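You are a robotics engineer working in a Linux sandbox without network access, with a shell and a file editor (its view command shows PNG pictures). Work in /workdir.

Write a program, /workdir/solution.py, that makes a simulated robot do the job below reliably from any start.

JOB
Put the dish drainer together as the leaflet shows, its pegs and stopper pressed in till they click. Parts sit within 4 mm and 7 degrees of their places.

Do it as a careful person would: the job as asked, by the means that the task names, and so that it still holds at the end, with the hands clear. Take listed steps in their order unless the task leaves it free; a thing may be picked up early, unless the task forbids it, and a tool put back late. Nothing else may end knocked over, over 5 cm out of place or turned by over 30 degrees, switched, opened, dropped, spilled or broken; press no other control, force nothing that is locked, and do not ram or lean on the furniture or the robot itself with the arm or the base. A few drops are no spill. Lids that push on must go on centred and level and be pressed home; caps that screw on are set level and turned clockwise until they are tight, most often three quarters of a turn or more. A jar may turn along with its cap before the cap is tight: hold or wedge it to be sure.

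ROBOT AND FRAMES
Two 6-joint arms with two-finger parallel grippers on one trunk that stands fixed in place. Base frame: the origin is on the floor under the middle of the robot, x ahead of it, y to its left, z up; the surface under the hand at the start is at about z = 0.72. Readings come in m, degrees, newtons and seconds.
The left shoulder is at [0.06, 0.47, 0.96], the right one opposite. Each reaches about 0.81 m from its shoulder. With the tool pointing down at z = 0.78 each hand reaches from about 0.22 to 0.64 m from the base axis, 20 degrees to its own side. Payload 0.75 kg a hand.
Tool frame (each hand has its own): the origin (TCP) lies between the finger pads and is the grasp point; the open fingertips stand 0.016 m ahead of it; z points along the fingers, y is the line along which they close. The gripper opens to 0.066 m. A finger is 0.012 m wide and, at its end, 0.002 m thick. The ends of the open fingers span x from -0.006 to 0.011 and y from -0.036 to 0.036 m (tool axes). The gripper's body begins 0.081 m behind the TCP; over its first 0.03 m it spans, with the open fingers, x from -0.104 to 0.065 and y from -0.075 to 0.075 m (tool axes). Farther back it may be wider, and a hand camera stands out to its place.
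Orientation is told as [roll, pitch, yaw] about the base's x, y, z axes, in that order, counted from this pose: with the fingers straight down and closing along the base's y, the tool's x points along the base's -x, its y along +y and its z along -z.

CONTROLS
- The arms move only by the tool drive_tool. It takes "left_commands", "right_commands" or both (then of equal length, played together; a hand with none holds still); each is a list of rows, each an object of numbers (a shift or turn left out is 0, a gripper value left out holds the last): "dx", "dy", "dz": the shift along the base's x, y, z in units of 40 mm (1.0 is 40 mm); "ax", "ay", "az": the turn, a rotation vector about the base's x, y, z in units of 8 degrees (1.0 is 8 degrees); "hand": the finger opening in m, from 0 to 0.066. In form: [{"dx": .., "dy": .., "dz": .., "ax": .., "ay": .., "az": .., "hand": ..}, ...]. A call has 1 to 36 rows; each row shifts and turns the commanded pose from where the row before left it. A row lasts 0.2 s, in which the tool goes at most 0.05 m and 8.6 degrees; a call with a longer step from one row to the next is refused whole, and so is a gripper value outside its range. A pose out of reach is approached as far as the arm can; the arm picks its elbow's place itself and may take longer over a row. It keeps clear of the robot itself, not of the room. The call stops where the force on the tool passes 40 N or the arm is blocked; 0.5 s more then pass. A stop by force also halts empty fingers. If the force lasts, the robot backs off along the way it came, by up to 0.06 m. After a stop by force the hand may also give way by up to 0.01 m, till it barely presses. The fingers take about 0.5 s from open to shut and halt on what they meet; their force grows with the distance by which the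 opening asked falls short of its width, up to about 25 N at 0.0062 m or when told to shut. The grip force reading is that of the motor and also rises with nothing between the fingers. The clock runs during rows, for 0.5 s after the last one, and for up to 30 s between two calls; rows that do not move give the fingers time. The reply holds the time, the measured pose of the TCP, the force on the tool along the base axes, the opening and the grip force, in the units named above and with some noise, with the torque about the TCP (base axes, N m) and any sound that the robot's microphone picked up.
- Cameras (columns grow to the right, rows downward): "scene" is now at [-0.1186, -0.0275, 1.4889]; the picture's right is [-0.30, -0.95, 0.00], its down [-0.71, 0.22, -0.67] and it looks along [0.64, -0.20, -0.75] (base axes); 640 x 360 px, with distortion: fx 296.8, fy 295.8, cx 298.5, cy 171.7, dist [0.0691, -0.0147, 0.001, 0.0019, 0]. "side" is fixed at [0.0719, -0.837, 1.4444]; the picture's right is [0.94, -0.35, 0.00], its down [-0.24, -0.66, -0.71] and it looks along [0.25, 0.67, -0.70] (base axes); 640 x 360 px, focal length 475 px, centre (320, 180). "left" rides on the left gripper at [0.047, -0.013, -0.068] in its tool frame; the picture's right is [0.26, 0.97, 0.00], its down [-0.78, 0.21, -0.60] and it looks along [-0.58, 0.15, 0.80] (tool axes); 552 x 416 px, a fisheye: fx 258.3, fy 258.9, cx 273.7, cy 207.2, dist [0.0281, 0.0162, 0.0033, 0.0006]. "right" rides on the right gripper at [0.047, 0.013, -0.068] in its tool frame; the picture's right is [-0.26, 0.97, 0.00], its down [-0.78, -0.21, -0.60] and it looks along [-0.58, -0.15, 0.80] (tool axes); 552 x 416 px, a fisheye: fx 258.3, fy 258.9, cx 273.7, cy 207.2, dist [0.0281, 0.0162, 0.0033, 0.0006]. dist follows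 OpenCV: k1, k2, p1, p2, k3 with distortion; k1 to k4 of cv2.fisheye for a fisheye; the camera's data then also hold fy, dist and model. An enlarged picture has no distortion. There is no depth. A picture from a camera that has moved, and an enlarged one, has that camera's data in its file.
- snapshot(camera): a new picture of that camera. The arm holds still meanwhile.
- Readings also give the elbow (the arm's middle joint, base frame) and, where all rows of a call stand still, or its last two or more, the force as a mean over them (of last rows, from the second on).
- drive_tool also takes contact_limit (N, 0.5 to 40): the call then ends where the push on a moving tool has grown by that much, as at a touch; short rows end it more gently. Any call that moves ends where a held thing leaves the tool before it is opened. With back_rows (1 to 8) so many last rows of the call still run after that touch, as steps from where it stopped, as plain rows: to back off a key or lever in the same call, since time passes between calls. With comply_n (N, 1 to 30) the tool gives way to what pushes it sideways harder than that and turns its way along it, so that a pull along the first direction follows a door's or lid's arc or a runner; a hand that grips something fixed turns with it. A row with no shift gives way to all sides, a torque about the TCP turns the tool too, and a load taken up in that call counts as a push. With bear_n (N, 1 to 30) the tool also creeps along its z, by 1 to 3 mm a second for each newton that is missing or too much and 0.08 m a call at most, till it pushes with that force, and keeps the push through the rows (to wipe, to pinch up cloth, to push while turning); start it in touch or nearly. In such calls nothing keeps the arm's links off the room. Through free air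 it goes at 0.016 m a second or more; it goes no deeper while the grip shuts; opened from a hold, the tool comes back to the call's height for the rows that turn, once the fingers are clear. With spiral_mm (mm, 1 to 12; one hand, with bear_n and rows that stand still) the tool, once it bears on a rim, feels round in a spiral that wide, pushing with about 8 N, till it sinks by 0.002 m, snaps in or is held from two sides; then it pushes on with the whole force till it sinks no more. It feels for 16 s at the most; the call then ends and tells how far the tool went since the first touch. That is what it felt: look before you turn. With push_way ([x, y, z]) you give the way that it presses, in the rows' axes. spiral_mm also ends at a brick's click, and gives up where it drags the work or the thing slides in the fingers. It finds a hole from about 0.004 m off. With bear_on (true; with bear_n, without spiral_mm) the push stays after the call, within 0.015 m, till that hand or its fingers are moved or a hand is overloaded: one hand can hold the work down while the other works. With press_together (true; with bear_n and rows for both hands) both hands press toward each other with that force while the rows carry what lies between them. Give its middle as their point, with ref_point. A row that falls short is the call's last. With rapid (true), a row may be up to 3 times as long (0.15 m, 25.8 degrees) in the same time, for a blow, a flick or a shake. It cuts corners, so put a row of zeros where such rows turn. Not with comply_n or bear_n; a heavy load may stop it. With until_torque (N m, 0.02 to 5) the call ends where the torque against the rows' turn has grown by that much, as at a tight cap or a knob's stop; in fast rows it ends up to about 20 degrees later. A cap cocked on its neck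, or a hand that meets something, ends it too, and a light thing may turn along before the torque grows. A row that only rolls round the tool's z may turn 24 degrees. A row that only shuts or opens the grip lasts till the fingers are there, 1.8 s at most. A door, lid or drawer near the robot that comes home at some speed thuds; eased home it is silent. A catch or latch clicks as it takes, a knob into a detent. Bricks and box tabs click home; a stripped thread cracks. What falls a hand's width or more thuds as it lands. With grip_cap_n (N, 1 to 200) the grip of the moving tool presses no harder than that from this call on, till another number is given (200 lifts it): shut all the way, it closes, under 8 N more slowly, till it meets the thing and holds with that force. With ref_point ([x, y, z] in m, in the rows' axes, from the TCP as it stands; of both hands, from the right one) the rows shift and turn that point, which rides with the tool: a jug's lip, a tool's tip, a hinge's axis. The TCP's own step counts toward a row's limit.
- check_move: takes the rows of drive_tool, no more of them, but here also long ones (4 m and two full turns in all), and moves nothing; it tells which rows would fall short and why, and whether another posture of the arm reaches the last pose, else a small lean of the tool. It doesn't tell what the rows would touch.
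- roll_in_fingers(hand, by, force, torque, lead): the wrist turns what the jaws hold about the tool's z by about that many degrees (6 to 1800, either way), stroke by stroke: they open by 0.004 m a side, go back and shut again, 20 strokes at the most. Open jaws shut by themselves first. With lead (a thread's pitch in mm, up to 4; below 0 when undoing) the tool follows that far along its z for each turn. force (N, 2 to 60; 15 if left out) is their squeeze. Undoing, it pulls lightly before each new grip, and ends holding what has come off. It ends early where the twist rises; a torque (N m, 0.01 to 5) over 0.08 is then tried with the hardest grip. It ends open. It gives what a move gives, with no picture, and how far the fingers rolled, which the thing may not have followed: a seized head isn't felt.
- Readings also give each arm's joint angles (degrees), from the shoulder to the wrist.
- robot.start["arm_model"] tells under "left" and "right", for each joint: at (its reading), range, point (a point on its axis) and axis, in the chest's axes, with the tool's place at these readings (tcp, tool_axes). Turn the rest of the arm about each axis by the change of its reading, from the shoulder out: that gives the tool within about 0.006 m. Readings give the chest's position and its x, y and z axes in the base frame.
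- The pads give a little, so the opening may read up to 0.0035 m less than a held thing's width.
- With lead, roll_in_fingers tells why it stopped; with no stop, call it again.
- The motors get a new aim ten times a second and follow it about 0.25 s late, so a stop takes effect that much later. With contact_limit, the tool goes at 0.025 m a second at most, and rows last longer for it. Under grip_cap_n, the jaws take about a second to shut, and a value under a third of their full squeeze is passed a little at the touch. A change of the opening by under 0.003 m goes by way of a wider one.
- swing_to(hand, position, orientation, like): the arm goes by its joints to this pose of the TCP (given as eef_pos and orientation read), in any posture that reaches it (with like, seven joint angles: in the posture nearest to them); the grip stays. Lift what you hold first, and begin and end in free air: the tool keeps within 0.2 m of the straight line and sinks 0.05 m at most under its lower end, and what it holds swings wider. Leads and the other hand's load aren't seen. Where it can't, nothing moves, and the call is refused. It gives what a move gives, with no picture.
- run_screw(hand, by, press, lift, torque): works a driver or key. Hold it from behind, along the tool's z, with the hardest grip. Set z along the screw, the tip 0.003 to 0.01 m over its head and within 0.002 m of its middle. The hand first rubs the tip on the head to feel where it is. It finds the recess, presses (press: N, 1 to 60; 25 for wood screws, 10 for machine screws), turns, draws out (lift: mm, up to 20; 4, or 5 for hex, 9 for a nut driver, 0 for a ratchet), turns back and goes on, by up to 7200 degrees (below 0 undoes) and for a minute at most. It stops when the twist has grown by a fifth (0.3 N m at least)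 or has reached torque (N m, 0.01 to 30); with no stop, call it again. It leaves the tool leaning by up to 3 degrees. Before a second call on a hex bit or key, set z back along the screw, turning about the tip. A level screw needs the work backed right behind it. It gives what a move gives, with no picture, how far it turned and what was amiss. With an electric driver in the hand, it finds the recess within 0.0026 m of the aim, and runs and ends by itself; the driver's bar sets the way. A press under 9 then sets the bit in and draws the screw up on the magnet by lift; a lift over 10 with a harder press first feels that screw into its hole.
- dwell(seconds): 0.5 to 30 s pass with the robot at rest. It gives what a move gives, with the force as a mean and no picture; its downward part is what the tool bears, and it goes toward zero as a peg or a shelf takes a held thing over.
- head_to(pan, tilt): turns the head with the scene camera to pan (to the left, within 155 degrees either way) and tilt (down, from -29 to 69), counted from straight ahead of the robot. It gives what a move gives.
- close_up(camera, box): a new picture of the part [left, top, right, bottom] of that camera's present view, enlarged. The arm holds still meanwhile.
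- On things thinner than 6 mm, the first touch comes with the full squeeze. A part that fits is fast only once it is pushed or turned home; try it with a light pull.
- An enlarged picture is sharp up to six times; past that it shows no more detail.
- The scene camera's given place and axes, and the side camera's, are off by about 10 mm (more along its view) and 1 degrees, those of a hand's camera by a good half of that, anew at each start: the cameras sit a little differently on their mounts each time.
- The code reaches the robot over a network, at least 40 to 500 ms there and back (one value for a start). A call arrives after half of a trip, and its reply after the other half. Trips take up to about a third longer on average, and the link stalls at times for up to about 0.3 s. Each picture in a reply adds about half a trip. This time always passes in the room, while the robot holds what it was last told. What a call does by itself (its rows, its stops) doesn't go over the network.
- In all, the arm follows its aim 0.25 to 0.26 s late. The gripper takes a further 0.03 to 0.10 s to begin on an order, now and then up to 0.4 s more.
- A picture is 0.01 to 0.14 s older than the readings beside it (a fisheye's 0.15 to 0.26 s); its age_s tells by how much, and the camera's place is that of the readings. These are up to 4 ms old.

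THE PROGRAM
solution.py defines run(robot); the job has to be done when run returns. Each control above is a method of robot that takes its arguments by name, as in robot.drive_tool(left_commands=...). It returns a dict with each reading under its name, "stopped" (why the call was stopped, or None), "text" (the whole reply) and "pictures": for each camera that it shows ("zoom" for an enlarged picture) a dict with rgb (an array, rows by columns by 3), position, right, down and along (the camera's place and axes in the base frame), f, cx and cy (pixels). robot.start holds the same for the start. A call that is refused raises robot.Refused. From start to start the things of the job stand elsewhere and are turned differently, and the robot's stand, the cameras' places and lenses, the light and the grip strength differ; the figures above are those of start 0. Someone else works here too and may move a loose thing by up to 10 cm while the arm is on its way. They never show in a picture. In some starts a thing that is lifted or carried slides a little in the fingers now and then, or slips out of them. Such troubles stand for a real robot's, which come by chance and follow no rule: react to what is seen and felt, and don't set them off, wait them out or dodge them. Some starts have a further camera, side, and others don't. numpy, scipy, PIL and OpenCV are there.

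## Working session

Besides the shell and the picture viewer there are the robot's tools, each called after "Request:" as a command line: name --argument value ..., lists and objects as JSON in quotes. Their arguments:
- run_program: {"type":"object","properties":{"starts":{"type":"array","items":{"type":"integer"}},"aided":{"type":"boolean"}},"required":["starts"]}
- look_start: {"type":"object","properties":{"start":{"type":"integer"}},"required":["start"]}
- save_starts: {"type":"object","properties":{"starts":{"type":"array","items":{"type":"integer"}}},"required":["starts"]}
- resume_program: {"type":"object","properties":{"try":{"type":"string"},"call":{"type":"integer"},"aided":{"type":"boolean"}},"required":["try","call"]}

Start 0 reads:
clock: 0.0
left_eef_pos: [0.344, 0.0853, 1.0162]
left_orientation: [0.7, 0.3, 0.0]
left_contact_force: [0.6, 0.9, -0.1]
left_torque: [-0.02, -0.05, -0.03]
left_gripper_width: 0.0661
left_finger_force: 0.2
left_joint angles: [53.6, 25.1, 0.0, 63.2, -0.1, 92.6, 53.5]
left_elbow: [0.1663, 0.3251, 1.2061]
right_eef_pos: [0.3913, -0.2387, 1.0447]
right_orientation: [-0.4, 0.5, 0.1]
right_contact_force: [-1.2, -0.5, -0.4]
right_torque: [-0.03, -0.03, -0.01]
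right_gripper_width: 0.066
right_finger_force: 0.0
right_joint angles: [35.0, 9.1, 0.0, 81.3, 0.0, 90.3, 34.9]
right_elbow: [0.1472, -0.4103, 1.2453]
chest position: [-0.0001, 0.0, 0.9599]
chest axes: [[1.0, 0.0, 0.0], [0.0, 1.0, 0.0], [0.0, 0.0, 1.0]]
head pan, tilt: [-17.3, 48.2]
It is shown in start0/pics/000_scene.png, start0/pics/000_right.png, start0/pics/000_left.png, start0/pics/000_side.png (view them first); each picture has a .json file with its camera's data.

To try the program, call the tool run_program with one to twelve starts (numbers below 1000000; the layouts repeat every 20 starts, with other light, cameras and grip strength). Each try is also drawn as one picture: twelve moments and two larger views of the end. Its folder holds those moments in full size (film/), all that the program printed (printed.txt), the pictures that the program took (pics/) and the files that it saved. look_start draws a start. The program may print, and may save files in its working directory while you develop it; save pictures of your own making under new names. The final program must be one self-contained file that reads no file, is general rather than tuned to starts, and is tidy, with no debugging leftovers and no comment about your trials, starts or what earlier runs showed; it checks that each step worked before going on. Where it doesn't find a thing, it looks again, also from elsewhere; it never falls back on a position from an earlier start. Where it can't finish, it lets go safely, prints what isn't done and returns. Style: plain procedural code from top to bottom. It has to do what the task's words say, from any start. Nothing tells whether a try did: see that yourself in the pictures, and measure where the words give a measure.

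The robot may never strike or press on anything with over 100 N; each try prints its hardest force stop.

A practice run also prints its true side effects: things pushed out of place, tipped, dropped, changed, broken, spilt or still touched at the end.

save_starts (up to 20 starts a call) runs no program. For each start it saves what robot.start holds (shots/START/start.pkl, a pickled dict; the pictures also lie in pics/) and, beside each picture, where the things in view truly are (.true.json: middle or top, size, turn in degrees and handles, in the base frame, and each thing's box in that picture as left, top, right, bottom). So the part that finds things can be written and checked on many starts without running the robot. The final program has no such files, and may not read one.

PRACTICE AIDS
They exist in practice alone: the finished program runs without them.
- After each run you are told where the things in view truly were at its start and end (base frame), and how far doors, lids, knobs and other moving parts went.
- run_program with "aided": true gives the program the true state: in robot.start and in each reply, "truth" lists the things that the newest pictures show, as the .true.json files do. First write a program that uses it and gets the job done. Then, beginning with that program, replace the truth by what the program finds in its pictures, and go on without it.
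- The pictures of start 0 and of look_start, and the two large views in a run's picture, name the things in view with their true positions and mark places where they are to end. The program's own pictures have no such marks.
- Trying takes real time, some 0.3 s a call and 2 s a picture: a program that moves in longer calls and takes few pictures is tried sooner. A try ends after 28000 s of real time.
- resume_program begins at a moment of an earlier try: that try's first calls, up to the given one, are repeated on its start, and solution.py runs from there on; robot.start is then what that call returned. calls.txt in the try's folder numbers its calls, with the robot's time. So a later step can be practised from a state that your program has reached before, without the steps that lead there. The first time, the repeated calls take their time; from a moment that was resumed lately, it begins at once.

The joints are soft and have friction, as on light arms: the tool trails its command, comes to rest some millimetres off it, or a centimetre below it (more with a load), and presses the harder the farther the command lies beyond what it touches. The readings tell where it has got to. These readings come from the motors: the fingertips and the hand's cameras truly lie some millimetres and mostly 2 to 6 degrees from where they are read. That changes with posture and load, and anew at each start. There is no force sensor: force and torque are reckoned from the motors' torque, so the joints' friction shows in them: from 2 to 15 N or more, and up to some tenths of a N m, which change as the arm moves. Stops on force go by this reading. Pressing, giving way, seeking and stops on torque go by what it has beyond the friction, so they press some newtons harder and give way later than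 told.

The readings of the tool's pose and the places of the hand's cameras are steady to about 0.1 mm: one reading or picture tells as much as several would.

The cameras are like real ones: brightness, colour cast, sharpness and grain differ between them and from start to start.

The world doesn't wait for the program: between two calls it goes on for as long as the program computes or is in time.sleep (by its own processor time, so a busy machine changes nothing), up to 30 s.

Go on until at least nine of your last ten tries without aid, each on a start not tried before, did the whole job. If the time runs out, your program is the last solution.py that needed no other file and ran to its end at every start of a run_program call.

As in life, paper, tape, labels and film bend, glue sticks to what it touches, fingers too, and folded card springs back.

```bash
cd /workdir; ls -laR . | head -50; cat start0/pics/*.json; nproc; free -g; python3 -V
```

```text
.:
total 16
drwxr-xr-x  4 agent agent 4096 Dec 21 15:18 .
drwxr-xr-x 22 root  root  4096 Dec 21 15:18 ..
drwxr-xr-x  2 agent agent 4096 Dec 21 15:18 pics
drwxr-xr-x  3 agent agent 4096 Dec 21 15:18 start0

./pics:
total 8
drwxr-xr-x 2 agent agent 4096 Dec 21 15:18 .
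drwxr-xr-x 4 agent agent 4096 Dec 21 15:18 ..

./start0:
total 12
drwxr-xr-x 3 agent agent 4096 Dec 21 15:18 .
drwxr-xr-x 4 agent agent 4096 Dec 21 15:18 ..
drwxr-xr-x 2 agent agent 4096 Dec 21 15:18 pics

./start0/pics:
total 1292
drwxr-xr-x 2 agent agent   4096 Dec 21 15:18 .
drwxr-xr-x 3 agent agent   4096 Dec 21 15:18 ..
-rw-r--r-- 1 agent agent    272 Jan  1  1970 000_left.json
-rw-r--r-- 1 agent agent 315244 Jan  1  1970 000_left.png
-rw-r--r-- 1 agent agent    274 Jan  1  1970 000_right.json
-rw-r--r-- 1 agent agent 321863 Jan  1  1970 000_right.png
-rw-r--r-- 1 agent agent    277 Jan  1  1970 000_scene.json
-rw-r--r-- 1 agent agent 308305 Jan  1  1970 000_scene.png
-rw-r--r-- 1 agent agent    197 Jan  1  1970 000_side.json
-rw-r--r-- 1 agent agent 344368 Jan  1  1970 000_side.png
{"position": [0.2965, 0.0713, 1.0845], "right": [-0.2548, 0.9668, 0.0145], "down": [0.7798, 0.1966, 0.5945], "along": [0.5719, 0.1628, -0.804], "f": 258.3, "cx": 273.7, "cy": 207.2, "fy": 258.9, "dist": [0.0281, 0.0162, 0.0033, 0.0006], "model": "fisheye", "age_s": 0.225}{"position": [0.345, -0.2251, 1.1128], "right": [0.2556, 0.9667, -0.0089], "down": [0.7814, -0.2011, 0.5907], "along": [0.5692, -0.158, -0.8069], "f": 258.3, "cx": 273.7, "cy": 207.2, "fy": 258.9, "dist": [0.0281, 0.0162, 0.0033, 0.0006], "model": "fisheye", "age_s": 0.177}{"position": [-0.1186, -0.0275, 1.4889], "right": [-0.2975, -0.9547, 0.0], "down": [-0.712, 0.2219, -0.6662], "along": [0.6361, -0.1982, -0.7457], "f": 296.8, "cx": 298.5, "cy": 171.7, "fy": 295.8, "dist": [0.0691, -0.0147, 0.001, 0.0019, 0], "model": "radial", "age_s": 0.038}{"position": [0.0719, -0.837, 1.4444], "right": [0.938, -0.3466, 0.0], "down": [-0.2431, -0.6579, -0.7128], "along": [0.2471, 0.6686, -0.7014], "f": 475.4, "cx": 320.0, "cy": 180.0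, "age_s": 0.046}2
               total        used        free      shared  buff/cache   available
Mem:               3           0           3           0           0           3
Swap:              0           0           0
Python 3.13.15
```

View /workdir/start0/pics/000_scene.png

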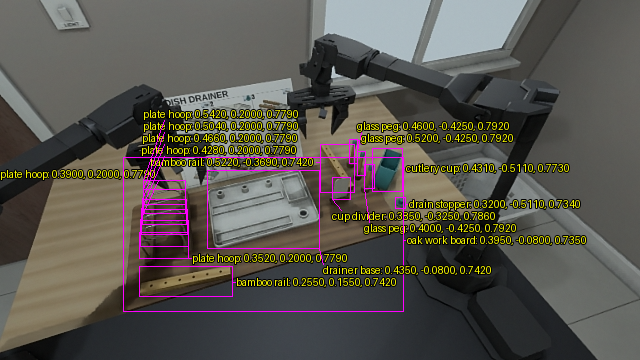

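View /workdir/start0/pics/000_side.png

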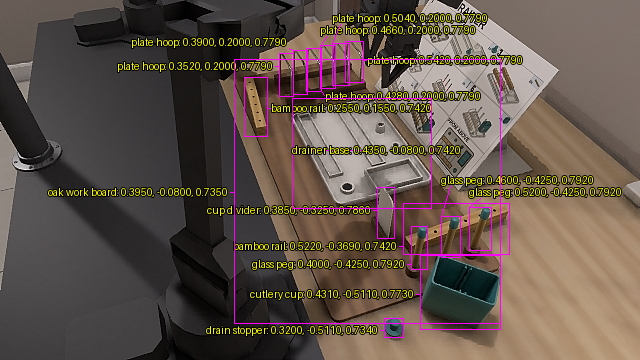

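View /workdir/start0/pics/000_left.png

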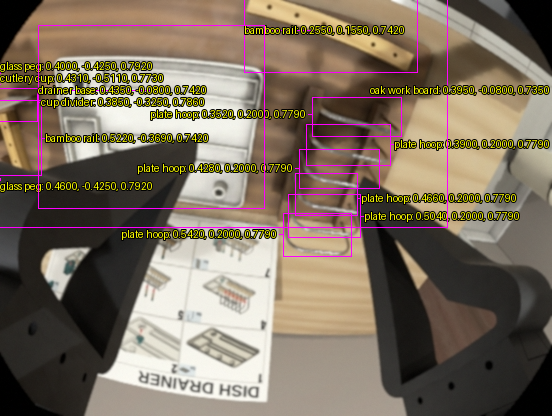

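View /workdir/start0/pics/000_right.png

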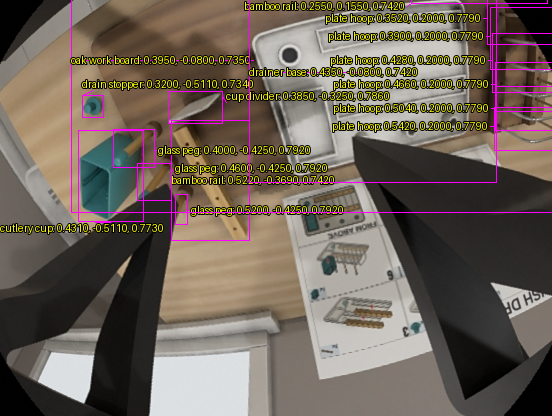

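Request:
save_starts --starts '[0,1,2,3,4,5,6,7,8,9,10,11,12,13,14,15,16,17,18,19]'

```text
shots/0: start.pkl, pics/000_scene.true.json, pics/000_right.true.json, pics/000_left.true.json, pics/000_side.true.json
shots/1: start.pkl, pics/000_scene.true.json, pics/000_right.true.json, pics/000_left.true.json, pics/000_side.true.json
shots/2: start.pkl, pics/000_scene.true.json, pics/000_right.true.json, pics/000_left.true.json, pics/000_side.true.json
shots/3: start.pkl, pics/000_scene.true.json, pics/000_right.true.json, pics/000_left.true.json, pics/000_side.true.json
shots/4: start.pkl, pics/000_scene.true.json, pics/000_right.true.json, pics/000_left.true.json, pics/000_side.true.json
shots/5: start.pkl, pics/000_scene.true.json, pics/000_right.true.json, pics/000_left.true.json, pics/000_side.true.json
shots/6: start.pkl, pics/000_scene.true.json, pics/000_right.true.json, pics/000_left.true.json, pics/000_side.true.json
shots/7: start.pkl, pics/000_scene.true.json, pics/000_right.true.json, pics/000_left.true.json, pics/000_side.true.json
shots/8: start.pkl, pics/000_scene.true.json, pics/000_right.true.json, pics/000_left.true.json, pics/000_side.true.json
shots/9: start.pkl, pics/000_scene.true.json, pics/000_right.true.json, pics/000_left.true.json, pics/000_side.true.json
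shots/10: start.pkl, pics/000_scene.true.json, pics/000_right.true.json, pics/000_left.true.json, pics/000_side.true.json
shots/11: start.pkl, pics/000_scene.true.json, pics/000_right.true.json, pics/000_left.true.json, pics/000_side.true.json
shots/12: start.pkl, pics/000_scene.true.json, pics/000_right.true.json, pics/000_left.true.json, pics/000_side.true.json
shots/13: start.pkl, pics/000_scene.true.json, pics/000_right.true.json, pics/000_left.true.json, pics/000_side.true.json
shots/14: start.pkl, pics/000_scene.true.json, pics/000_right.true.json, pics/000_left.true.json, pics/000_side.true.json
shots/15: start.pkl, pics/000_scene.true.json, pics/000_right.true.json, pics/000_left.true.json, pics/000_side.true.json
shots/16: start.pkl, pics/000_scene.true.json, pics/000_right.true.json, pics/000_left.true.json, pics/000_side.true.json
shots/17: start.pkl, pics/000_scene.true.json, pics/000_right.true.json, pics/000_left.true.json, pics/000_side.true.json
shots/18: start.pkl, pics/000_scene.true.json, pics/000_right.true.json, pics/000_left.true.json, pics/000_side.true.json
shots/19: start.pkl, pics/000_scene.true.json, pics/000_right.true.json, pics/000_left.true.json, pics/000_side.true.json
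```

```bash
cd /workdir; ls shots/0 shots/0/pics; cat shots/0/pics/000_scene.true.json; python3 -c "
import pickle
s=pickle.load(open('shots/0/start.pkl','rb'))
for k,v in s.items():
    if k=='pictures':
        for c,p in v.items(): print(c,{a:(b.shape if hasattr(b,'shape') else b) for a,b in p.items()})
    else: print(k,':',v)
"; pip list 2>/dev/null
```

```text
shots/0:
pics
start.pkl

shots/0/pics:
000_left.json
000_left.png
000_left.true.json
000_right.json
000_right.png
000_right.true.json
000_scene.json
000_scene.png
000_scene.true.json
000_side.json
000_side.png
000_side.true.json
{"time_s": 0.0, "things": [{"name": "bamboo rail", "centre": [0.255, 0.155, 0.742], "size": [0.22, 0.024, 0.024], "yaw": -96.0, "tilt": 0, "foot_top_z": [0.73, 0.754], "box": [139, 266, 232, 296]}, {"name": "bamboo rail", "centre": [0.522, -0.369, 0.742], "size": [0.22, 0.024, 0.024], "yaw": 3.0, "tilt": 0, "foot_top_z": [0.73, 0.754], "box": [320, 144, 354, 192]}, {"name": "plate hoop", "centre": [0.352, 0.2, 0.779], "size": [0.106, 0.005, 0.098], "yaw": -90.0, "tilt": 2, "foot_top_z": [0.73, 0.828], "box": [139, 232, 188, 258]}, {"name": "plate hoop", "centre": [0.39, 0.2, 0.779], "size": [0.106, 0.005, 0.098], "yaw": -90.0, "tilt": 2, "foot_top_z": [0.73, 0.828], "box": [140, 220, 188, 246]}, {"name": "plate hoop", "centre": [0.428, 0.2, 0.779], "size": [0.106, 0.005, 0.098], "yaw": -90.0, "tilt": 2, "foot_top_z": [0.73, 0.828], "box": [141, 209, 187, 234]}, {"name": "plate hoop", "centre": [0.466, 0.2, 0.779], "size": [0.106, 0.005, 0.098], "yaw": -90.0, "tilt": 2, "foot_top_z": [0.73, 0.828], "box": [142, 199, 186, 224]}, {"name": "plate hoop", "centre": [0.504, 0.2, 0.779], "size": [0.106, 0.005, 0.098], "yaw": -90.0, "tilt": 2, "foot_top_z": [0.73, 0.828], "box": [143, 189, 185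, 213]}, {"name": "plate hoop", "centre": [0.542, 0.2, 0.779], "size": [0.106, 0.005, 0.098], "yaw": -90.0, "tilt": 2, "foot_top_z": [0.73, 0.828], "box": [143, 180, 185, 204]}, {"name": "cutlery cup", "centre": [0.431, -0.511, 0.773], "size": [0.056, 0.1, 0.095], "yaw": 48.0, "tilt": 6, "foot_top_z": [0.72, 0.826], "box": [372, 148, 402, 191]}, {"name": "cup divider", "centre": [0.385, -0.325, 0.786], "size": [0.049, 0.003, 0.112], "yaw": -90.0, "tilt": 0, "foot_top_z": [0.73, 0.842], "box": [332, 177, 350, 199]}, {"name": "glass peg", "centre": [0.52, -0.425, 0.792], "size": [0.014, 0.014, 0.124], "yaw": -90.0, "tilt": 0, "foot_top_z": [0.73, 0.854], "box": [349, 139, 357, 163]}, {"name": "glass peg", "centre": [0.46, -0.425, 0.792], "size": [0.014, 0.014, 0.124], "yaw": -90.0, "tilt": 0, "foot_top_z": [0.73, 0.854], "box": [357, 151, 365, 175]}, {"name": "glass peg", "centre": [0.4, -0.425, 0.792], "size": [0.014, 0.014, 0.124], "yaw": -90.0, "tilt": 0, "foot_top_z": [0.73, 0.854], "box": [364, 164, 374, 188]}, {"name": "drain stopper", "centre": [0.32, -0.511, 0.734], "size": [0.031, 0.031, 0.029], "yaw": -139.0, "tilt": 0, "foot_top_z": [0.72, 0.749], "box": [395, 197, 405, 208]}, {"name": "oak work board", "centre": [0.395, -0.08, 0.735], "size": [0.78, 0.33, 0.03], "yaw": -90.0, "tilt": 0, "foot_top_z": [0.72, 0.75], "box": [123, 157, 403, 311]}, {"name": "drainer base", "centre": [0.435, -0.08, 0.742], "size": [0.32, 0.22, 0.025], "yaw": -90.0, "tilt": 0, "foot_top_z": [0.73, 0.755], "box": [207, 170, 319, 248]}]}stopped : None
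text : clock: 0.0
left_eef_pos: [0.344, 0.0853, 1.0162]
left_orientation: [0.7, 0.3, 0.0]
left_contact_force: [0.6, 0.9, -0.1]
left_torque: [-0.02, -0.05, -0.03]
left_gripper_width: 0.0661
left_finger_force: 0.2
left_joint angles: [53.6, 25.1, 0.0, 63.2, -0.1, 92.6, 53.5]
left_elbow: [0.1663, 0.3251, 1.2061]
right_eef_pos: [0.3913, -0.2387, 1.0447]
right_orientation: [-0.4, 0.5, 0.1]
right_contact_force: [-1.2, -0.5, -0.4]
right_torque: [-0.03, -0.03, -0.01]
right_gripper_width: 0.066
right_finger_force: 0.0
right_joint angles: [35.0, 9.1, 0.0, 81.3, 0.0, 90.3, 34.9]
right_elbow: [0.1472, -0.4103, 1.2453]
chest position: [-0.0001, 0.0, 0.9599]
chest axes: [[1.0, 0.0, 0.0], [0.0, 1.0, 0.0], [0.0, 0.0, 1.0]]
head pan, tilt: [-17.3, 48.2]
clock : 0.0
left_eef_pos : [0.344, 0.0853, 1.0162]
left_orientation : [0.7, 0.3, 0.0]
left_contact_force : [0.6, 0.9, -0.1]
left_torque : [-0.02, -0.05, -0.03]
left_gripper_width : 0.0661
left_finger_force : 0.2
left_joint angles : [53.6, 25.1, 0.0, 63.2, -0.1, 92.6, 53.5]
left_elbow : [0.1663, 0.3251, 1.2061]
right_eef_pos : [0.3913, -0.2387, 1.0447]
right_orientation : [-0.4, 0.5, 0.1]
right_contact_force : [-1.2, -0.5, -0.4]
right_torque : [-0.03, -0.03, -0.01]
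right_gripper_width : 0.066
right_finger_force : 0.0
right_joint angles : [35.0, 9.1, 0.0, 81.3, 0.0, 90.3, 34.9]
right_elbow : [0.1472, -0.4103, 1.2453]
chest position : [-0.0001, 0.0, 0.9599]
chest axes : [[1.0, 0.0, 0.0], [0.0, 1.0, 0.0], [0.0, 0.0, 1.0]]
head pan, tilt : [-17.3, 48.2]
scene {'position': (3,), 'right': (3,), 'down': (3,), 'along': (3,), 'f': 296.8, 'cx': 298.5, 'cy': 171.7, 'fy': 295.8, 'dist': (5,), 'model': 'radial', 'age_s': 0.038, 'rgb': (360, 640, 3)}
right {'position': (3,), 'right': (3,), 'down': (3,), 'along': (3,), 'f': 258.3, 'cx': 273.7, 'cy': 207.2, 'fy': 258.9, 'dist': (4,), 'model': 'fisheye', 'age_s': 0.177, 'rgb': (416, 552, 3)}
left {'position': (3,), 'right': (3,), 'down': (3,), 'along': (3,), 'f': 258.3, 'cx': 273.7, 'cy': 207.2, 'fy': 258.9, 'dist': (4,), 'model': 'fisheye', 'age_s': 0.225, 'rgb': (416, 552, 3)}
side {'position': (3,), 'right': (3,), 'down': (3,), 'along': (3,), 'f': 475.4, 'cx': 320.0, 'cy': 180.0, 'age_s': 0.046, 'rgb': (360, 640, 3)}
arm_model : {'left': {'at': [53.62, 25.07, 0.0, 63.16, -0.12, 92.55, 53.54], 'range': [[-175.0, 175.0], [-104.0, 70.0], [0.0, 0.0], [2.0, 178.0], [-175.0, 175.0], [-105.0, 126.0], [-175.0, 175.0]], 'point': [[0.06, 0.47, -0.0481], [0.06, 0.47, 0.0], [0.06, 0.47, 0.0], [0.1674, 0.3242, 0.2465], [0.2859, 0.1633, 0.2527], [0.3452, 0.0828, 0.2558], [0.3446, 0.0841, 0.151]], 'axis': [[0.0, 0.0, -1.0], [0.8051, 0.5931, 0.0], [0.0, 0.0, 0.0], [0.8051, 0.5931, 0.0], [-0.5928, 0.8048, -0.0309], [0.8051, 0.5931, 0.0021], [0.0064, -0.0122, 0.9999]], 'slides': [False, False, False, False, False, False, False], 'tcp': [0.344, 0.0852, 0.056], 'tool_axes': [[-1.0, 0.0006, 0.0056], [0.0006, 0.9999, 0.0122], [-0.0056, 0.0122, -0.9999]]}, 'right': {'at': [34.97, 9.11, 0.0, 81.29, -0.05, 90.29, 34.87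], 'range': [[-175.0, 175.0], [-104.0, 70.0], [0.0, 0.0], [2.0, 178.0], [-175.0, 175.0], [-105.0, 126.0], [-175.0, 175.0]], 'point': [[0.06, -0.47, -0.048], [0.06, -0.47, 0.0], [0.06, -0.47, 0.0], [0.1471, -0.4091, 0.2868], [0.311, -0.2944, 0.2854], [0.393, -0.2371, 0.2846], [0.392, -0.2379, 0.1799]], 'axis': [[0.0, 0.0, 1.0], [-0.5732, 0.8194, 0.0], [0.0, 0.0, 0.0], [-0.5732, 0.8194, 0.0], [0.8194, 0.5731, -0.0071], [-0.5732, 0.8194, -0.0008], [-0.0095, -0.0077, -0.9999]], 'slides': [False, False, False, False, False, False, False], 'tcp': [0.3911, -0.2387, 0.0849], 'tool_axes': [[-1.0, -0.001, 0.0088], [-0.0011, 1.0, -0.0077], [-0.0087, -0.0077, -0.9999]]}}
```

```bash
cd /workdir; python3 -c "
import numpy,scipy,cv2,PIL; print(numpy.__version__,scipy.__version__,cv2.__version__,PIL.__version__)
import importlib
for m in ['matplotlib','torch','sklearn','numba','skimage','mujoco']:
    try: importlib.import_module(m); print(m,'ok')
    except Exception as e: print(m,'no')
"; which gcc g++ cc; python3 -c "
import json,pickle,glob
for i in range(20):
    s=pickle.load(open(f'shots/{i}/start.pkl','rb'))
    print('---',i,list(s['pictures']),s['left_eef_pos'],s['right_eef_pos'],s['head pan, tilt'],s['chest position'],s['pictures']['scene']['position'])
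    th={}
    for f in glob.glob(f'shots/{i}/pics/*.true.json'):
        for t in json.load(open(f))['things']:
            th[(t['name'],tuple(t['centre']))]=t
    for k in sorted(th):
        t=th[k]; print('   ',t['name'],t['centre'],t['size'],t['yaw'],t['tilt'],t['foot_top_z'], {a:b for a,b in t.items() if a not in('name','centre','size','yaw','tilt','foot_top_z','box')} or '')
" | head -150
```

```text
2.3.5 1.16.1 4.12.0 12.3.0
matplotlib no
torch no
sklearn no
numba no
skimage no
mujoco ok
--- 0 ['scene', 'right', 'left', 'side'] [0.344, 0.0853, 1.0162] [0.3913, -0.2387, 1.0447] [-17.3, 48.2] [-0.0001, 0.0, 0.9599] [-0.1186 -0.0275  1.4889]
    bamboo rail [0.255, 0.155, 0.742] [0.22, 0.024, 0.024] -96.0 0 [0.73, 0.754] 
    bamboo rail [0.522, -0.369, 0.742] [0.22, 0.024, 0.024] 3.0 0 [0.73, 0.754] 
    cup divider [0.385, -0.325, 0.786] [0.049, 0.003, 0.112] -90.0 0 [0.73, 0.842] 
    cutlery cup [0.431, -0.511, 0.773] [0.056, 0.1, 0.095] 48.0 6 [0.72, 0.826] 
    drain stopper [0.32, -0.511, 0.734] [0.031, 0.031, 0.029] -139.0 0 [0.72, 0.749] 
    drainer base [0.435, -0.08, 0.742] [0.32, 0.22, 0.025] -90.0 0 [0.73, 0.755] 
    glass peg [0.4, -0.425, 0.792] [0.014, 0.014, 0.124] -90.0 0 [0.73, 0.854] 
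    glass peg [0.46, -0.425, 0.792] [0.014, 0.014, 0.124] -90.0 0 [0.73, 0.854] 
    glass peg [0.52, -0.425, 0.792] [0.014, 0.014, 0.124] -90.0 0 [0.73, 0.854] 
    oak work board [0.395, -0.08, 0.735] [0.78, 0.33, 0.03] -90.0 0 [0.72, 0.75] 
    plate hoop [0.352, 0.2, 0.779] [0.106, 0.005, 0.098] -90.0 2 [0.73, 0.828] 
    plate hoop [0.39, 0.2, 0.779] [0.106, 0.005, 0.098] -90.0 2 [0.73, 0.828] 
    plate hoop [0.428, 0.2, 0.779] [0.106, 0.005, 0.098] -90.0 2 [0.73, 0.828] 
    plate hoop [0.466, 0.2, 0.779] [0.106, 0.005, 0.098] -90.0 2 [0.73, 0.828] 
    plate hoop [0.504, 0.2, 0.779] [0.106, 0.005, 0.098] -90.0 2 [0.73, 0.828] 
    plate hoop [0.542, 0.2, 0.779] [0.106, 0.005, 0.098] -90.0 2 [0.73, 0.828] 
--- 1 ['scene', 'right', 'left', 'side'] [0.4202, 0.2758, 1.0006] [0.3345, -0.1148, 1.022] [12.7, 58.4] [0.0, 0.0001, 0.96] [-0.1325  0.0169  1.4786]
    bamboo rail [0.32, -0.115, 0.742] [0.22, 0.024, 0.024] -92.0 0 [0.73, 0.754] 
    bamboo rail [0.32, 0.155, 0.742] [0.22, 0.024, 0.024] -87.0 0 [0.73, 0.754] 
    cup divider [0.435, -0.225, 0.786] [0.049, 0.003, 0.112] -90.0 0 [0.73, 0.842] 
    cutlery cup [0.518, -0.239, 0.777] [0.056, 0.1, 0.095] -61.0 0 [0.73, 0.825] 
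    drain stopper [0.285, -0.345, 0.744] [0.031, 0.031, 0.029] 24.0 0 [0.73, 0.759] 
    drainer base [0.485, 0.02, 0.742] [0.32, 0.22, 0.025] -90.0 0 [0.73, 0.755] 
    glass peg [0.45, -0.325, 0.792] [0.014, 0.014, 0.124] -90.0 0 [0.73, 0.854] 
    glass peg [0.51, -0.325, 0.792] [0.014, 0.014, 0.124] -90.0 0 [0.73, 0.854] 
    glass peg [0.57, -0.325, 0.792] [0.014, 0.014, 0.124] -90.0 0 [0.73, 0.854] 
    oak work board [0.445, 0.02, 0.735] [0.78, 0.33, 0.03] -90.0 0 [0.72, 0.75] 
    plate hoop [0.402, 0.3, 0.779] [0.106, 0.005, 0.098] -90.0 2 [0.73, 0.828] 
    plate hoop [0.44, 0.3, 0.779] [0.106, 0.005, 0.098] -90.0 2 [0.73, 0.828] 
    plate hoop [0.478, 0.3, 0.779] [0.106, 0.005, 0.098] -90.0 2 [0.73, 0.828] 
    plate hoop [0.516, 0.3, 0.779] [0.106, 0.005, 0.098] -90.0 2 [0.73, 0.828] 
    plate hoop [0.554, 0.3, 0.779] [0.106, 0.005, 0.098] -90.0 2 [0.73, 0.828] 
    plate hoop [0.592, 0.3, 0.779] [0.106, 0.005, 0.098] -90.0 2 [0.73, 0.828] 
--- 2 ['scene', 'right', 'left', 'side'] [0.3218, 0.1484, 1.0172] [0.3301, -0.1274, 0.9962] [-19.2, 56.9] [-0.0, 0.0001, 0.96] [-0.133  -0.0257  1.4806]
    bamboo rail [0.37, -0.165, 0.742] [0.22, 0.024, 0.024] -92.0 0 [0.73, 0.754] 
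    bamboo rail [0.37, 0.105, 0.742] [0.22, 0.024, 0.024] -87.0 0 [0.73, 0.754] 
    cup divider [0.485, -0.275, 0.786] [0.049, 0.003, 0.112] -90.0 0 [0.73, 0.842] 
    cutlery cup [0.418, -0.363, 0.777] [0.056, 0.1, 0.095] -149.0 0 [0.73, 0.825] 
    drain stopper [0.675, -0.336, 0.736] [0.031, 0.031, 0.029] -41.0 48 [0.711, 0.762] 
    drainer base [0.535, -0.03, 0.742] [0.32, 0.22, 0.025] -90.0 0 [0.73, 0.755] 
    glass peg [0.5, -0.375, 0.792] [0.014, 0.014, 0.124] -90.0 0 [0.73, 0.854] 
    glass peg [0.56, -0.375, 0.792] [0.014, 0.014, 0.124] -90.0 0 [0.73, 0.854] 
    glass peg [0.62, -0.375, 0.792] [0.014, 0.014, 0.124] -90.0 0 [0.73, 0.854] 
    oak work board [0.495, -0.03, 0.735] [0.78, 0.33, 0.03] -90.0 0 [0.72, 0.75] 
    plate hoop [0.452, 0.25, 0.779] [0.106, 0.005, 0.098] -90.0 2 [0.73, 0.828] 
    plate hoop [0.49, 0.25, 0.779] [0.106, 0.005, 0.098] -90.0 2 [0.73, 0.828] 
    plate hoop [0.528, 0.25, 0.779] [0.106, 0.005, 0.098] -90.0 2 [0.73, 0.828] 
    plate hoop [0.566, 0.25, 0.779] [0.106, 0.005, 0.098] -90.0 2 [0.73, 0.828] 
    plate hoop [0.604, 0.25, 0.779] [0.106, 0.005, 0.098] -90.0 2 [0.73, 0.828] 
    plate hoop [0.642, 0.25, 0.779] [0.106, 0.005, 0.098] -90.0 2 [0.73, 0.828] 
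--- 3 ['scene', 'right', 'left', 'side'] [0.4188, 0.2624, 1.0126] [0.3642, -0.6678, 1.0179] [-0.7, 56.7] [-0.0001, -0.0002, 0.96] [-1.2840e-01 -1.0000e-03  1.4809e+00]
    bamboo rail [0.301, 0.187, 0.732] [0.22, 0.024, 0.024] 90.0 0 [0.72, 0.744] 
    bamboo rail [0.397, -0.328, 0.741] [0.22, 0.024, 0.024] 118.0 5 [0.72, 0.763] 
    cup divider [0.485, -0.175, 0.786] [0.049, 0.003, 0.112] -90.0 0 [0.73, 0.842] 
    cutlery cup [0.632, -0.371, 0.773] [0.056, 0.1, 0.095] 48.0 6 [0.72, 0.825] 
    drain stopper [0.524, -0.229, 0.744] [0.031, 0.031, 0.029] -12.0 0 [0.73, 0.759] 
    drainer base [0.535, 0.07, 0.742] [0.32, 0.22, 0.025] -90.0 0 [0.73, 0.755] 
    glass peg [0.5, -0.275, 0.792] [0.014, 0.014, 0.124] -90.0 0 [0.73, 0.854] 
    glass peg [0.56, -0.275, 0.792] [0.014, 0.014, 0.124] -90.0 0 [0.73, 0.854] 
    glass peg [0.62, -0.275, 0.792] [0.014, 0.014, 0.124] -90.0 0 [0.73, 0.854] 
    oak work board [0.495, 0.07, 0.735] [0.78, 0.33, 0.03] -90.0 0 [0.72, 0.75] 
    plate hoop [0.452, 0.35, 0.779] [0.106, 0.005, 0.098] -90.0 2 [0.73, 0.828] 
    plate hoop [0.49, 0.35, 0.779] [0.106, 0.005, 0.098] -90.0 2 [0.73, 0.828] 
    plate hoop [0.528, 0.35, 0.779] [0.106, 0.005, 0.098] -90.0 2 [0.73, 0.828] 
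    plate hoop [0.566, 0.35, 0.779] [0.106, 0.005, 0.098] -90.0 2 [0.73, 0.828] 
    plate hoop [0.604, 0.35, 0.779] [0.106, 0.005, 0.098] -90.0 2 [0.73, 0.828] 
    plate hoop [0.642, 0.35, 0.779] [0.106, 0.005, 0.098] -90.0 2 [0.73, 0.828] 
--- 4 ['scene', 'right', 'left', 'side'] [0.2648, 0.768, 0.9725] [0.3449, -0.078, 0.9851] [-3.3, 57.2] [0.0001, 0.0001, 0.9598] [-0.1291 -0.0045  1.4803]
    bamboo rail [0.37, -0.065, 0.742] [0.22, 0.024, 0.024] -92.0 0 [0.73, 0.754] 
    bamboo rail [0.373, 0.347, 0.742] [0.22, 0.024, 0.024] 92.0 0 [0.73, 0.754] 
    cup divider [0.485, -0.175, 0.786] [0.049, 0.003, 0.112] -90.0 0 [0.73, 0.842] 
    cutlery cup [0.413, -0.359, 0.773] [0.056, 0.1, 0.095] 61.0 7 [0.72, 0.826] 
    drain stopper [0.308, -0.213, 0.734] [0.031, 0.031, 0.029] -162.0 0 [0.72, 0.749] 
    drainer base [0.535, 0.07, 0.742] [0.32, 0.22, 0.025] -90.0 0 [0.73, 0.755] 
    glass peg [0.5, -0.275, 0.792] [0.014, 0.014, 0.124] -90.0 0 [0.73, 0.854] 
    glass peg [0.56, -0.275, 0.792] [0.014, 0.014, 0.124] -90.0 0 [0.73, 0.854] 
    glass peg [0.62, -0.275, 0.792] [0.014, 0.014, 0.124] -90.0 0 [0.73, 0.854] 
    oak work board [0.495, 0.07, 0.735] [0.78, 0.33, 0.03] -90.0 0 [0.72, 0.75] 
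    plate hoop [0.452, 0.35, 0.779] [0.106, 0.005, 0.098] -90.0 2 [0.73, 0.828] 
    plate hoop [0.49, 0.35, 0.779] [0.106, 0.005, 0.098] -90.0 2 [0.73, 0.828] 
    plate hoop [0.528, 0.35, 0.779] [0.106, 0.005, 0.098] -90.0 2 [0.73, 0.828] 
    plate hoop [0.566, 0.35, 0.779] [0.106, 0.005, 0.098] -90.0 2 [0.73, 0.828] 
    plate hoop [0.604, 0.35, 0.779] [0.106, 0.005, 0.098] -90.0 2 [0.73, 0.828] 
    plate hoop [0.642, 0.35, 0.779] [0.106, 0.005, 0.098] -90.0 2 [0.73, 0.828] 
--- 5 ['scene', 'right', 'left', 'side'] [0.296, 0.7453, 1.037] [0.3366, -0.1072, 0.9797] [-5.7, 54.8] [-0.0001, 0.0, 0.96] [-0.1264 -0.0081  1.4836]
    bamboo rail [0.346, 0.267, 0.742] [0.22, 0.024, 0.024] 75.0 0 [0.73, 0.754] 
    bamboo rail [0.37, -0.115, 0.742] [0.22, 0.024, 0.024] -92.0 0 [0.73, 0.754] 
    cup divider [0.485, -0.225, 0.786] [0.049, 0.003, 0.112] -90.0 0 [0.73, 0.842] 
    cutlery cup [0.561, -0.41, 0.773] [0.056, 0.1, 0.095] 147.0 6 [0.72, 0.827] 
    drain stopper [0.35, -0.289, 0.744] [0.031, 0.031, 0.029] -29.0 0 [0.73, 0.759] 
    drainer base [0.535, 0.02, 0.742] [0.32, 0.22, 0.025] -90.0 0 [0.73, 0.755] 
    glass peg [0.5, -0.325, 0.792] [0.014, 0.014, 0.124] -90.0 0 [0.73, 0.854] 
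    glass peg [0.56, -0.325, 0.792] [0.014, 0.014, 0.124] -90.0 0 [0.73, 0.854] 
    glass peg [0.62, -0.325, 0.792] [0.014, 0.014, 0.124] -90.0 0 [0.73, 0.854] 
    oak work board [0.495, 0.02, 0.735] [0.78, 0.33, 0.03] -90.0 0 [0.72, 0.75] 
    plate hoop [0.452, 0.3, 0.779] [0.106, 0.005, 0.098] -90.0 2 [0.73, 0.828] 
    plate hoop [0.49, 0.3, 0.779] [0.106, 0.005, 0.098] -90.0 2 [0.73, 0.828] 
    plate hoop [0.528, 0.3, 0.779] [0.106, 0.005, 0.098] -90.0 2 [0.73, 0.828] 
    plate hoop [0.566, 0.3, 0.779] [0.106, 0.005, 0.098] -90.0 2 [0.73, 0.828] 
    plate hoop [0.604, 0.3, 0.779] [0.106, 0.005, 0.098] -90.0 2 [0.73, 0.828] 
    plate hoop [0.642, 0.3, 0.779] [0.106, 0.005, 0.098] -90.0 2 [0.73, 0.828] 
--- 6 ['scene', 'right', 'left', 'side'] [0.313, 0.7283, 0.9719] [0.3381, -0.1041, 1.0035] [-13.2, 54.3] [0.0, 0.0001, 0.9601] [-0.1275 -0.0187  1.4842]
    bamboo rail [0.307, 0.07, 0.732] [0.22, 0.024, 0.024] -87.0 0 [0.72, 0.744] 
    bamboo rail [0.376, -0.078, 0.742] [0.22, 0.024, 0.024] 98.0 0 [0.73, 0.754] 
    cup divider [0.485, -0.225, 0.786] [0.049, 0.003, 0.112] -90.0 0 [0.73, 0.842] 
    cutlery cup [0.642, -0.248, 0.777] [0.056, 0.1, 0.095] -108.0 0 [0.73, 0.825] 
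    drain stopper [0.313, -0.236, 0.734] [0.031, 0.031, 0.029] 2.0 0 [0.72, 0.749] 
    drainer base [0.535, 0.02, 0.742] [0.32, 0.22, 0.025] -90.0 0 [0.73, 0.755] 
    glass peg [0.5, -0.325, 0.792] [0.014, 0.014, 0.124] -90.0 0 [0.73, 0.854] 
    glass peg [0.56, -0.325, 0.792] [0.014, 0.014, 0.124] -90.0 0 [0.73, 0.854] 
    glass peg [0.62, -0.325, 0.792] [0.014, 0.014, 0.124] -90.0 0 [0.73, 0.854] 
    oak work board [0.495, 0.02, 0.735] [0.78, 0.33, 0.03] -90.0 0 [0.72, 0.75] 
    plate hoop [0.452, 0.3, 0.779] [0.106, 0.005, 0.098] -90.0 2 [0.73, 0.828] 
    plate hoop [0.49, 0.3, 0.779] [0.106, 0.005, 0.098] -90.0 2 [0.73, 0.828] 
    plate hoop [0.528, 0.3, 0.779] [0.106, 0.005, 0.098] -90.0 2 [0.73, 0.828] 
    plate hoop [0.566, 0.3, 0.779] [0.106, 0.005, 0.098] -90.0 2 [0.73, 0.828] 
    plate hoop [0.604, 0.3, 0.779] [0.106, 0.005, 0.098] -90.0 2 [0.73, 0.828] 
    plate hoop [0.642, 0.3, 0.779] [0.106, 0.005, 0.098] -90.0 2 [0.73, 0.828] 
--- 7 ['scene', 'right', 'left', 'side'] [0.3453, 0.0773, 0.9749] [0.3642, -0.2064, 1.0343] [-23.9, 46.0] [0.0002, 0.0001, 0.9599] [-0.1238 -0.037   1.4968]
    bamboo rail [0.266, -0.241, 0.739] [0.22, 0.024, 0.024] -101.0 13 [0.72, 0.758] 
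    bamboo rail [0.32, 0.055, 0.742] [0.22, 0.024, 0.024] -87.0 0 [0.73, 0.754] 
    cup divider [0.435, -0.325, 0.786] [0.049, 0.003, 0.112] -90.0 0 [0.73, 0.842] 
    cutlery cup [0.379, -0.453, 0.777] [0.056, 0.1, 0.095] -155.0 0 [0.73, 0.825] 
    drain stopper [0.245, -0.438, 0.732] [0.031, 0.031, 0.029] -59.0 114 [0.708, 0.757] 
    drainer base [0.485, -0.08, 0.742] [0.32, 0.22, 0.025] -90.0 0 [0.73, 0.755] 
    glass peg [0.45, -0.425, 0.792] [0.014, 0.014, 0.124] -90.0 0 [0.73, 0.854] 
    glass peg [0.51, -0.425, 0.792] [0.014, 0.014, 0.124] -90.0 0 [0.73, 0.854] 
    glass peg [0.57, -0.425, 0.792] [0.014, 0.014, 0.124] -90.0 0 [0.73, 0.854] 
    oak work board [0.445, -0.08, 0.735] [0.78, 0.33, 0.03] -90.0 0 [0.72, 0.75] 
    plate hoop [0.402, 0.2, 0.779] [0.106, 0.005, 0.098] -90.0 2 [0.73, 0.828] 
    plate hoop [0.44, 0.2, 0.779] [0.106, 0.005, 0.098] -90.0 2 [0.73, 0.828] 
    plate hoop [0.478, 0.2, 0.779] [0.106, 0.005, 0.098] -90.0 2 [0.73, 0.828] 
    plate hoop [0.516, 0.2, 0.779] [0.106, 0.005, 0.098] -90.0 2 [0.73, 0.828] 
    plate hoop [0.554, 0.2, 0.779] [0.106, 0.005, 0.098] -90.0 2 [0.73, 0.828] 
    plate hoop [0.592, 0.2, 0.779] [0.106, 0.005, 0.098] -90.0 2 [0.73, 0.828] 
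--- 8 ['scene', 'right', 'left', 'side'] [0.4056, 0.205, 0.9689] [0.268, -0.1093, 1.0643] [-19.0, 59.7] [0.0001, -0.0001, 0.9602] [-0.1365 -0.0243  1.4769]
    bamboo rail [0.318, -0.06, 0.742] [0.22, 0.024, 0.024] 81.0 0 [0.73, 0.754] 
    bamboo rail [0.392, -0.421, 0.732] [0.22, 0.024, 0.024] -9.0 0 [0.72, 0.744] 
    cup divider [0.435, -0.225, 0.786] [0.049, 0.003, 0.112] -90.0 0 [0.73, 0.842] 
    cutlery cup [0.339, -0.319, 0.777] [0.056, 0.1, 0.095] 92.0 0 [0.73, 0.825] 
    drain stopper [0.556, -0.383, 0.737] [0.031, 0.031, 0.029] -5.0 53 [0.714, 0.76] 
    drainer base [0.485, 0.02, 0.742] [0.32, 0.22, 0.025] -90.0 0 [0.73, 0.755] 
    glass peg [0.45, -0.325, 0.792] [0.014, 0.014, 0.124] -90.0 0 [0.73, 0.854] 
    glass peg [0.51, -0.325, 0.792] [0.014, 0.014, 0.124] -90.0 0 [0.73, 0.854] 
    glass peg [0.57, -0.325, 0.792] [0.014, 0.014, 0.124] -90.0 0 [0.73, 0.854] 
    oak work board [0.445, 0.02, 0.735] [0.78, 0.33, 0.03] -90.0 0 [0.72, 0.75] 
    plate hoop [0.402, 0.3, 0.779] [0.106, 0.005, 0.098] -90.0 2 [0.73, 0.828] 
    plate hoop [0.44, 0.3, 0.779] [0.106, 0.005, 0.098] -90.0 2 [0.73, 0.828] 
    plate hoop [0.478, 0.3, 0.779] [0.106, 0.005, 0.098] -90.0 2 [0.73, 0.828] which: no gcc in (/usr/local/sbin:/usr/local/bin:/usr/sbin:/usr/bin:/sbin:/bin)
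which: no g++ in (/usr/local/sbin:/usr/local/bin:/usr/sbin:/usr/bin:/sbin:/bin)
which: no cc in (/usr/local/sbin:/usr/local/bin:/usr/sbin:/usr/bin:/sbin:/bin)
Traceback (most recent call last):
  File "<string>", line 11, in <module>
    t=th[k]; print('   ',t['name'],t['centre'],t['size'],t['yaw'],t['tilt'],t['foot_top_z'], {a:b for a,b in t.items() if a not in('name','centre','size','yaw','tilt','foot_top_z','box')} or '')
             ~~~~~^^^^^^^^^^^^^^^^^^^^^^^^^^^^^^^^^^^^^^^^^^^^^^^^^^^^^^^^^^^^^^^^^^^^^^^^^^^^^^^^^^^^^^^^^^^^^^^^^^^^^^^^^^^^^^^^^^^^^^^^^^^^^^^^^^^^^^^^^^^^^^^^^^^^^^^^^^^^^^^^^^^^^^^^^^^^^^^^
BrokenPipeError: [Errno 32] Broken pipe
```

```bash
cd /workdir; python3 -c "
import cv2,numpy as np
for k in range(2):
    ims=[cv2.imread(f'shots/{i}/pics/000_scene.png') for i in range(k*9,k*9+9)]
    cv2.imwrite(f'pics/m{k}.png',np.vstack([np.hstack(ims[j*3:j*3+3]) for j in range(3)]))
"
```

```text
(no output)
```

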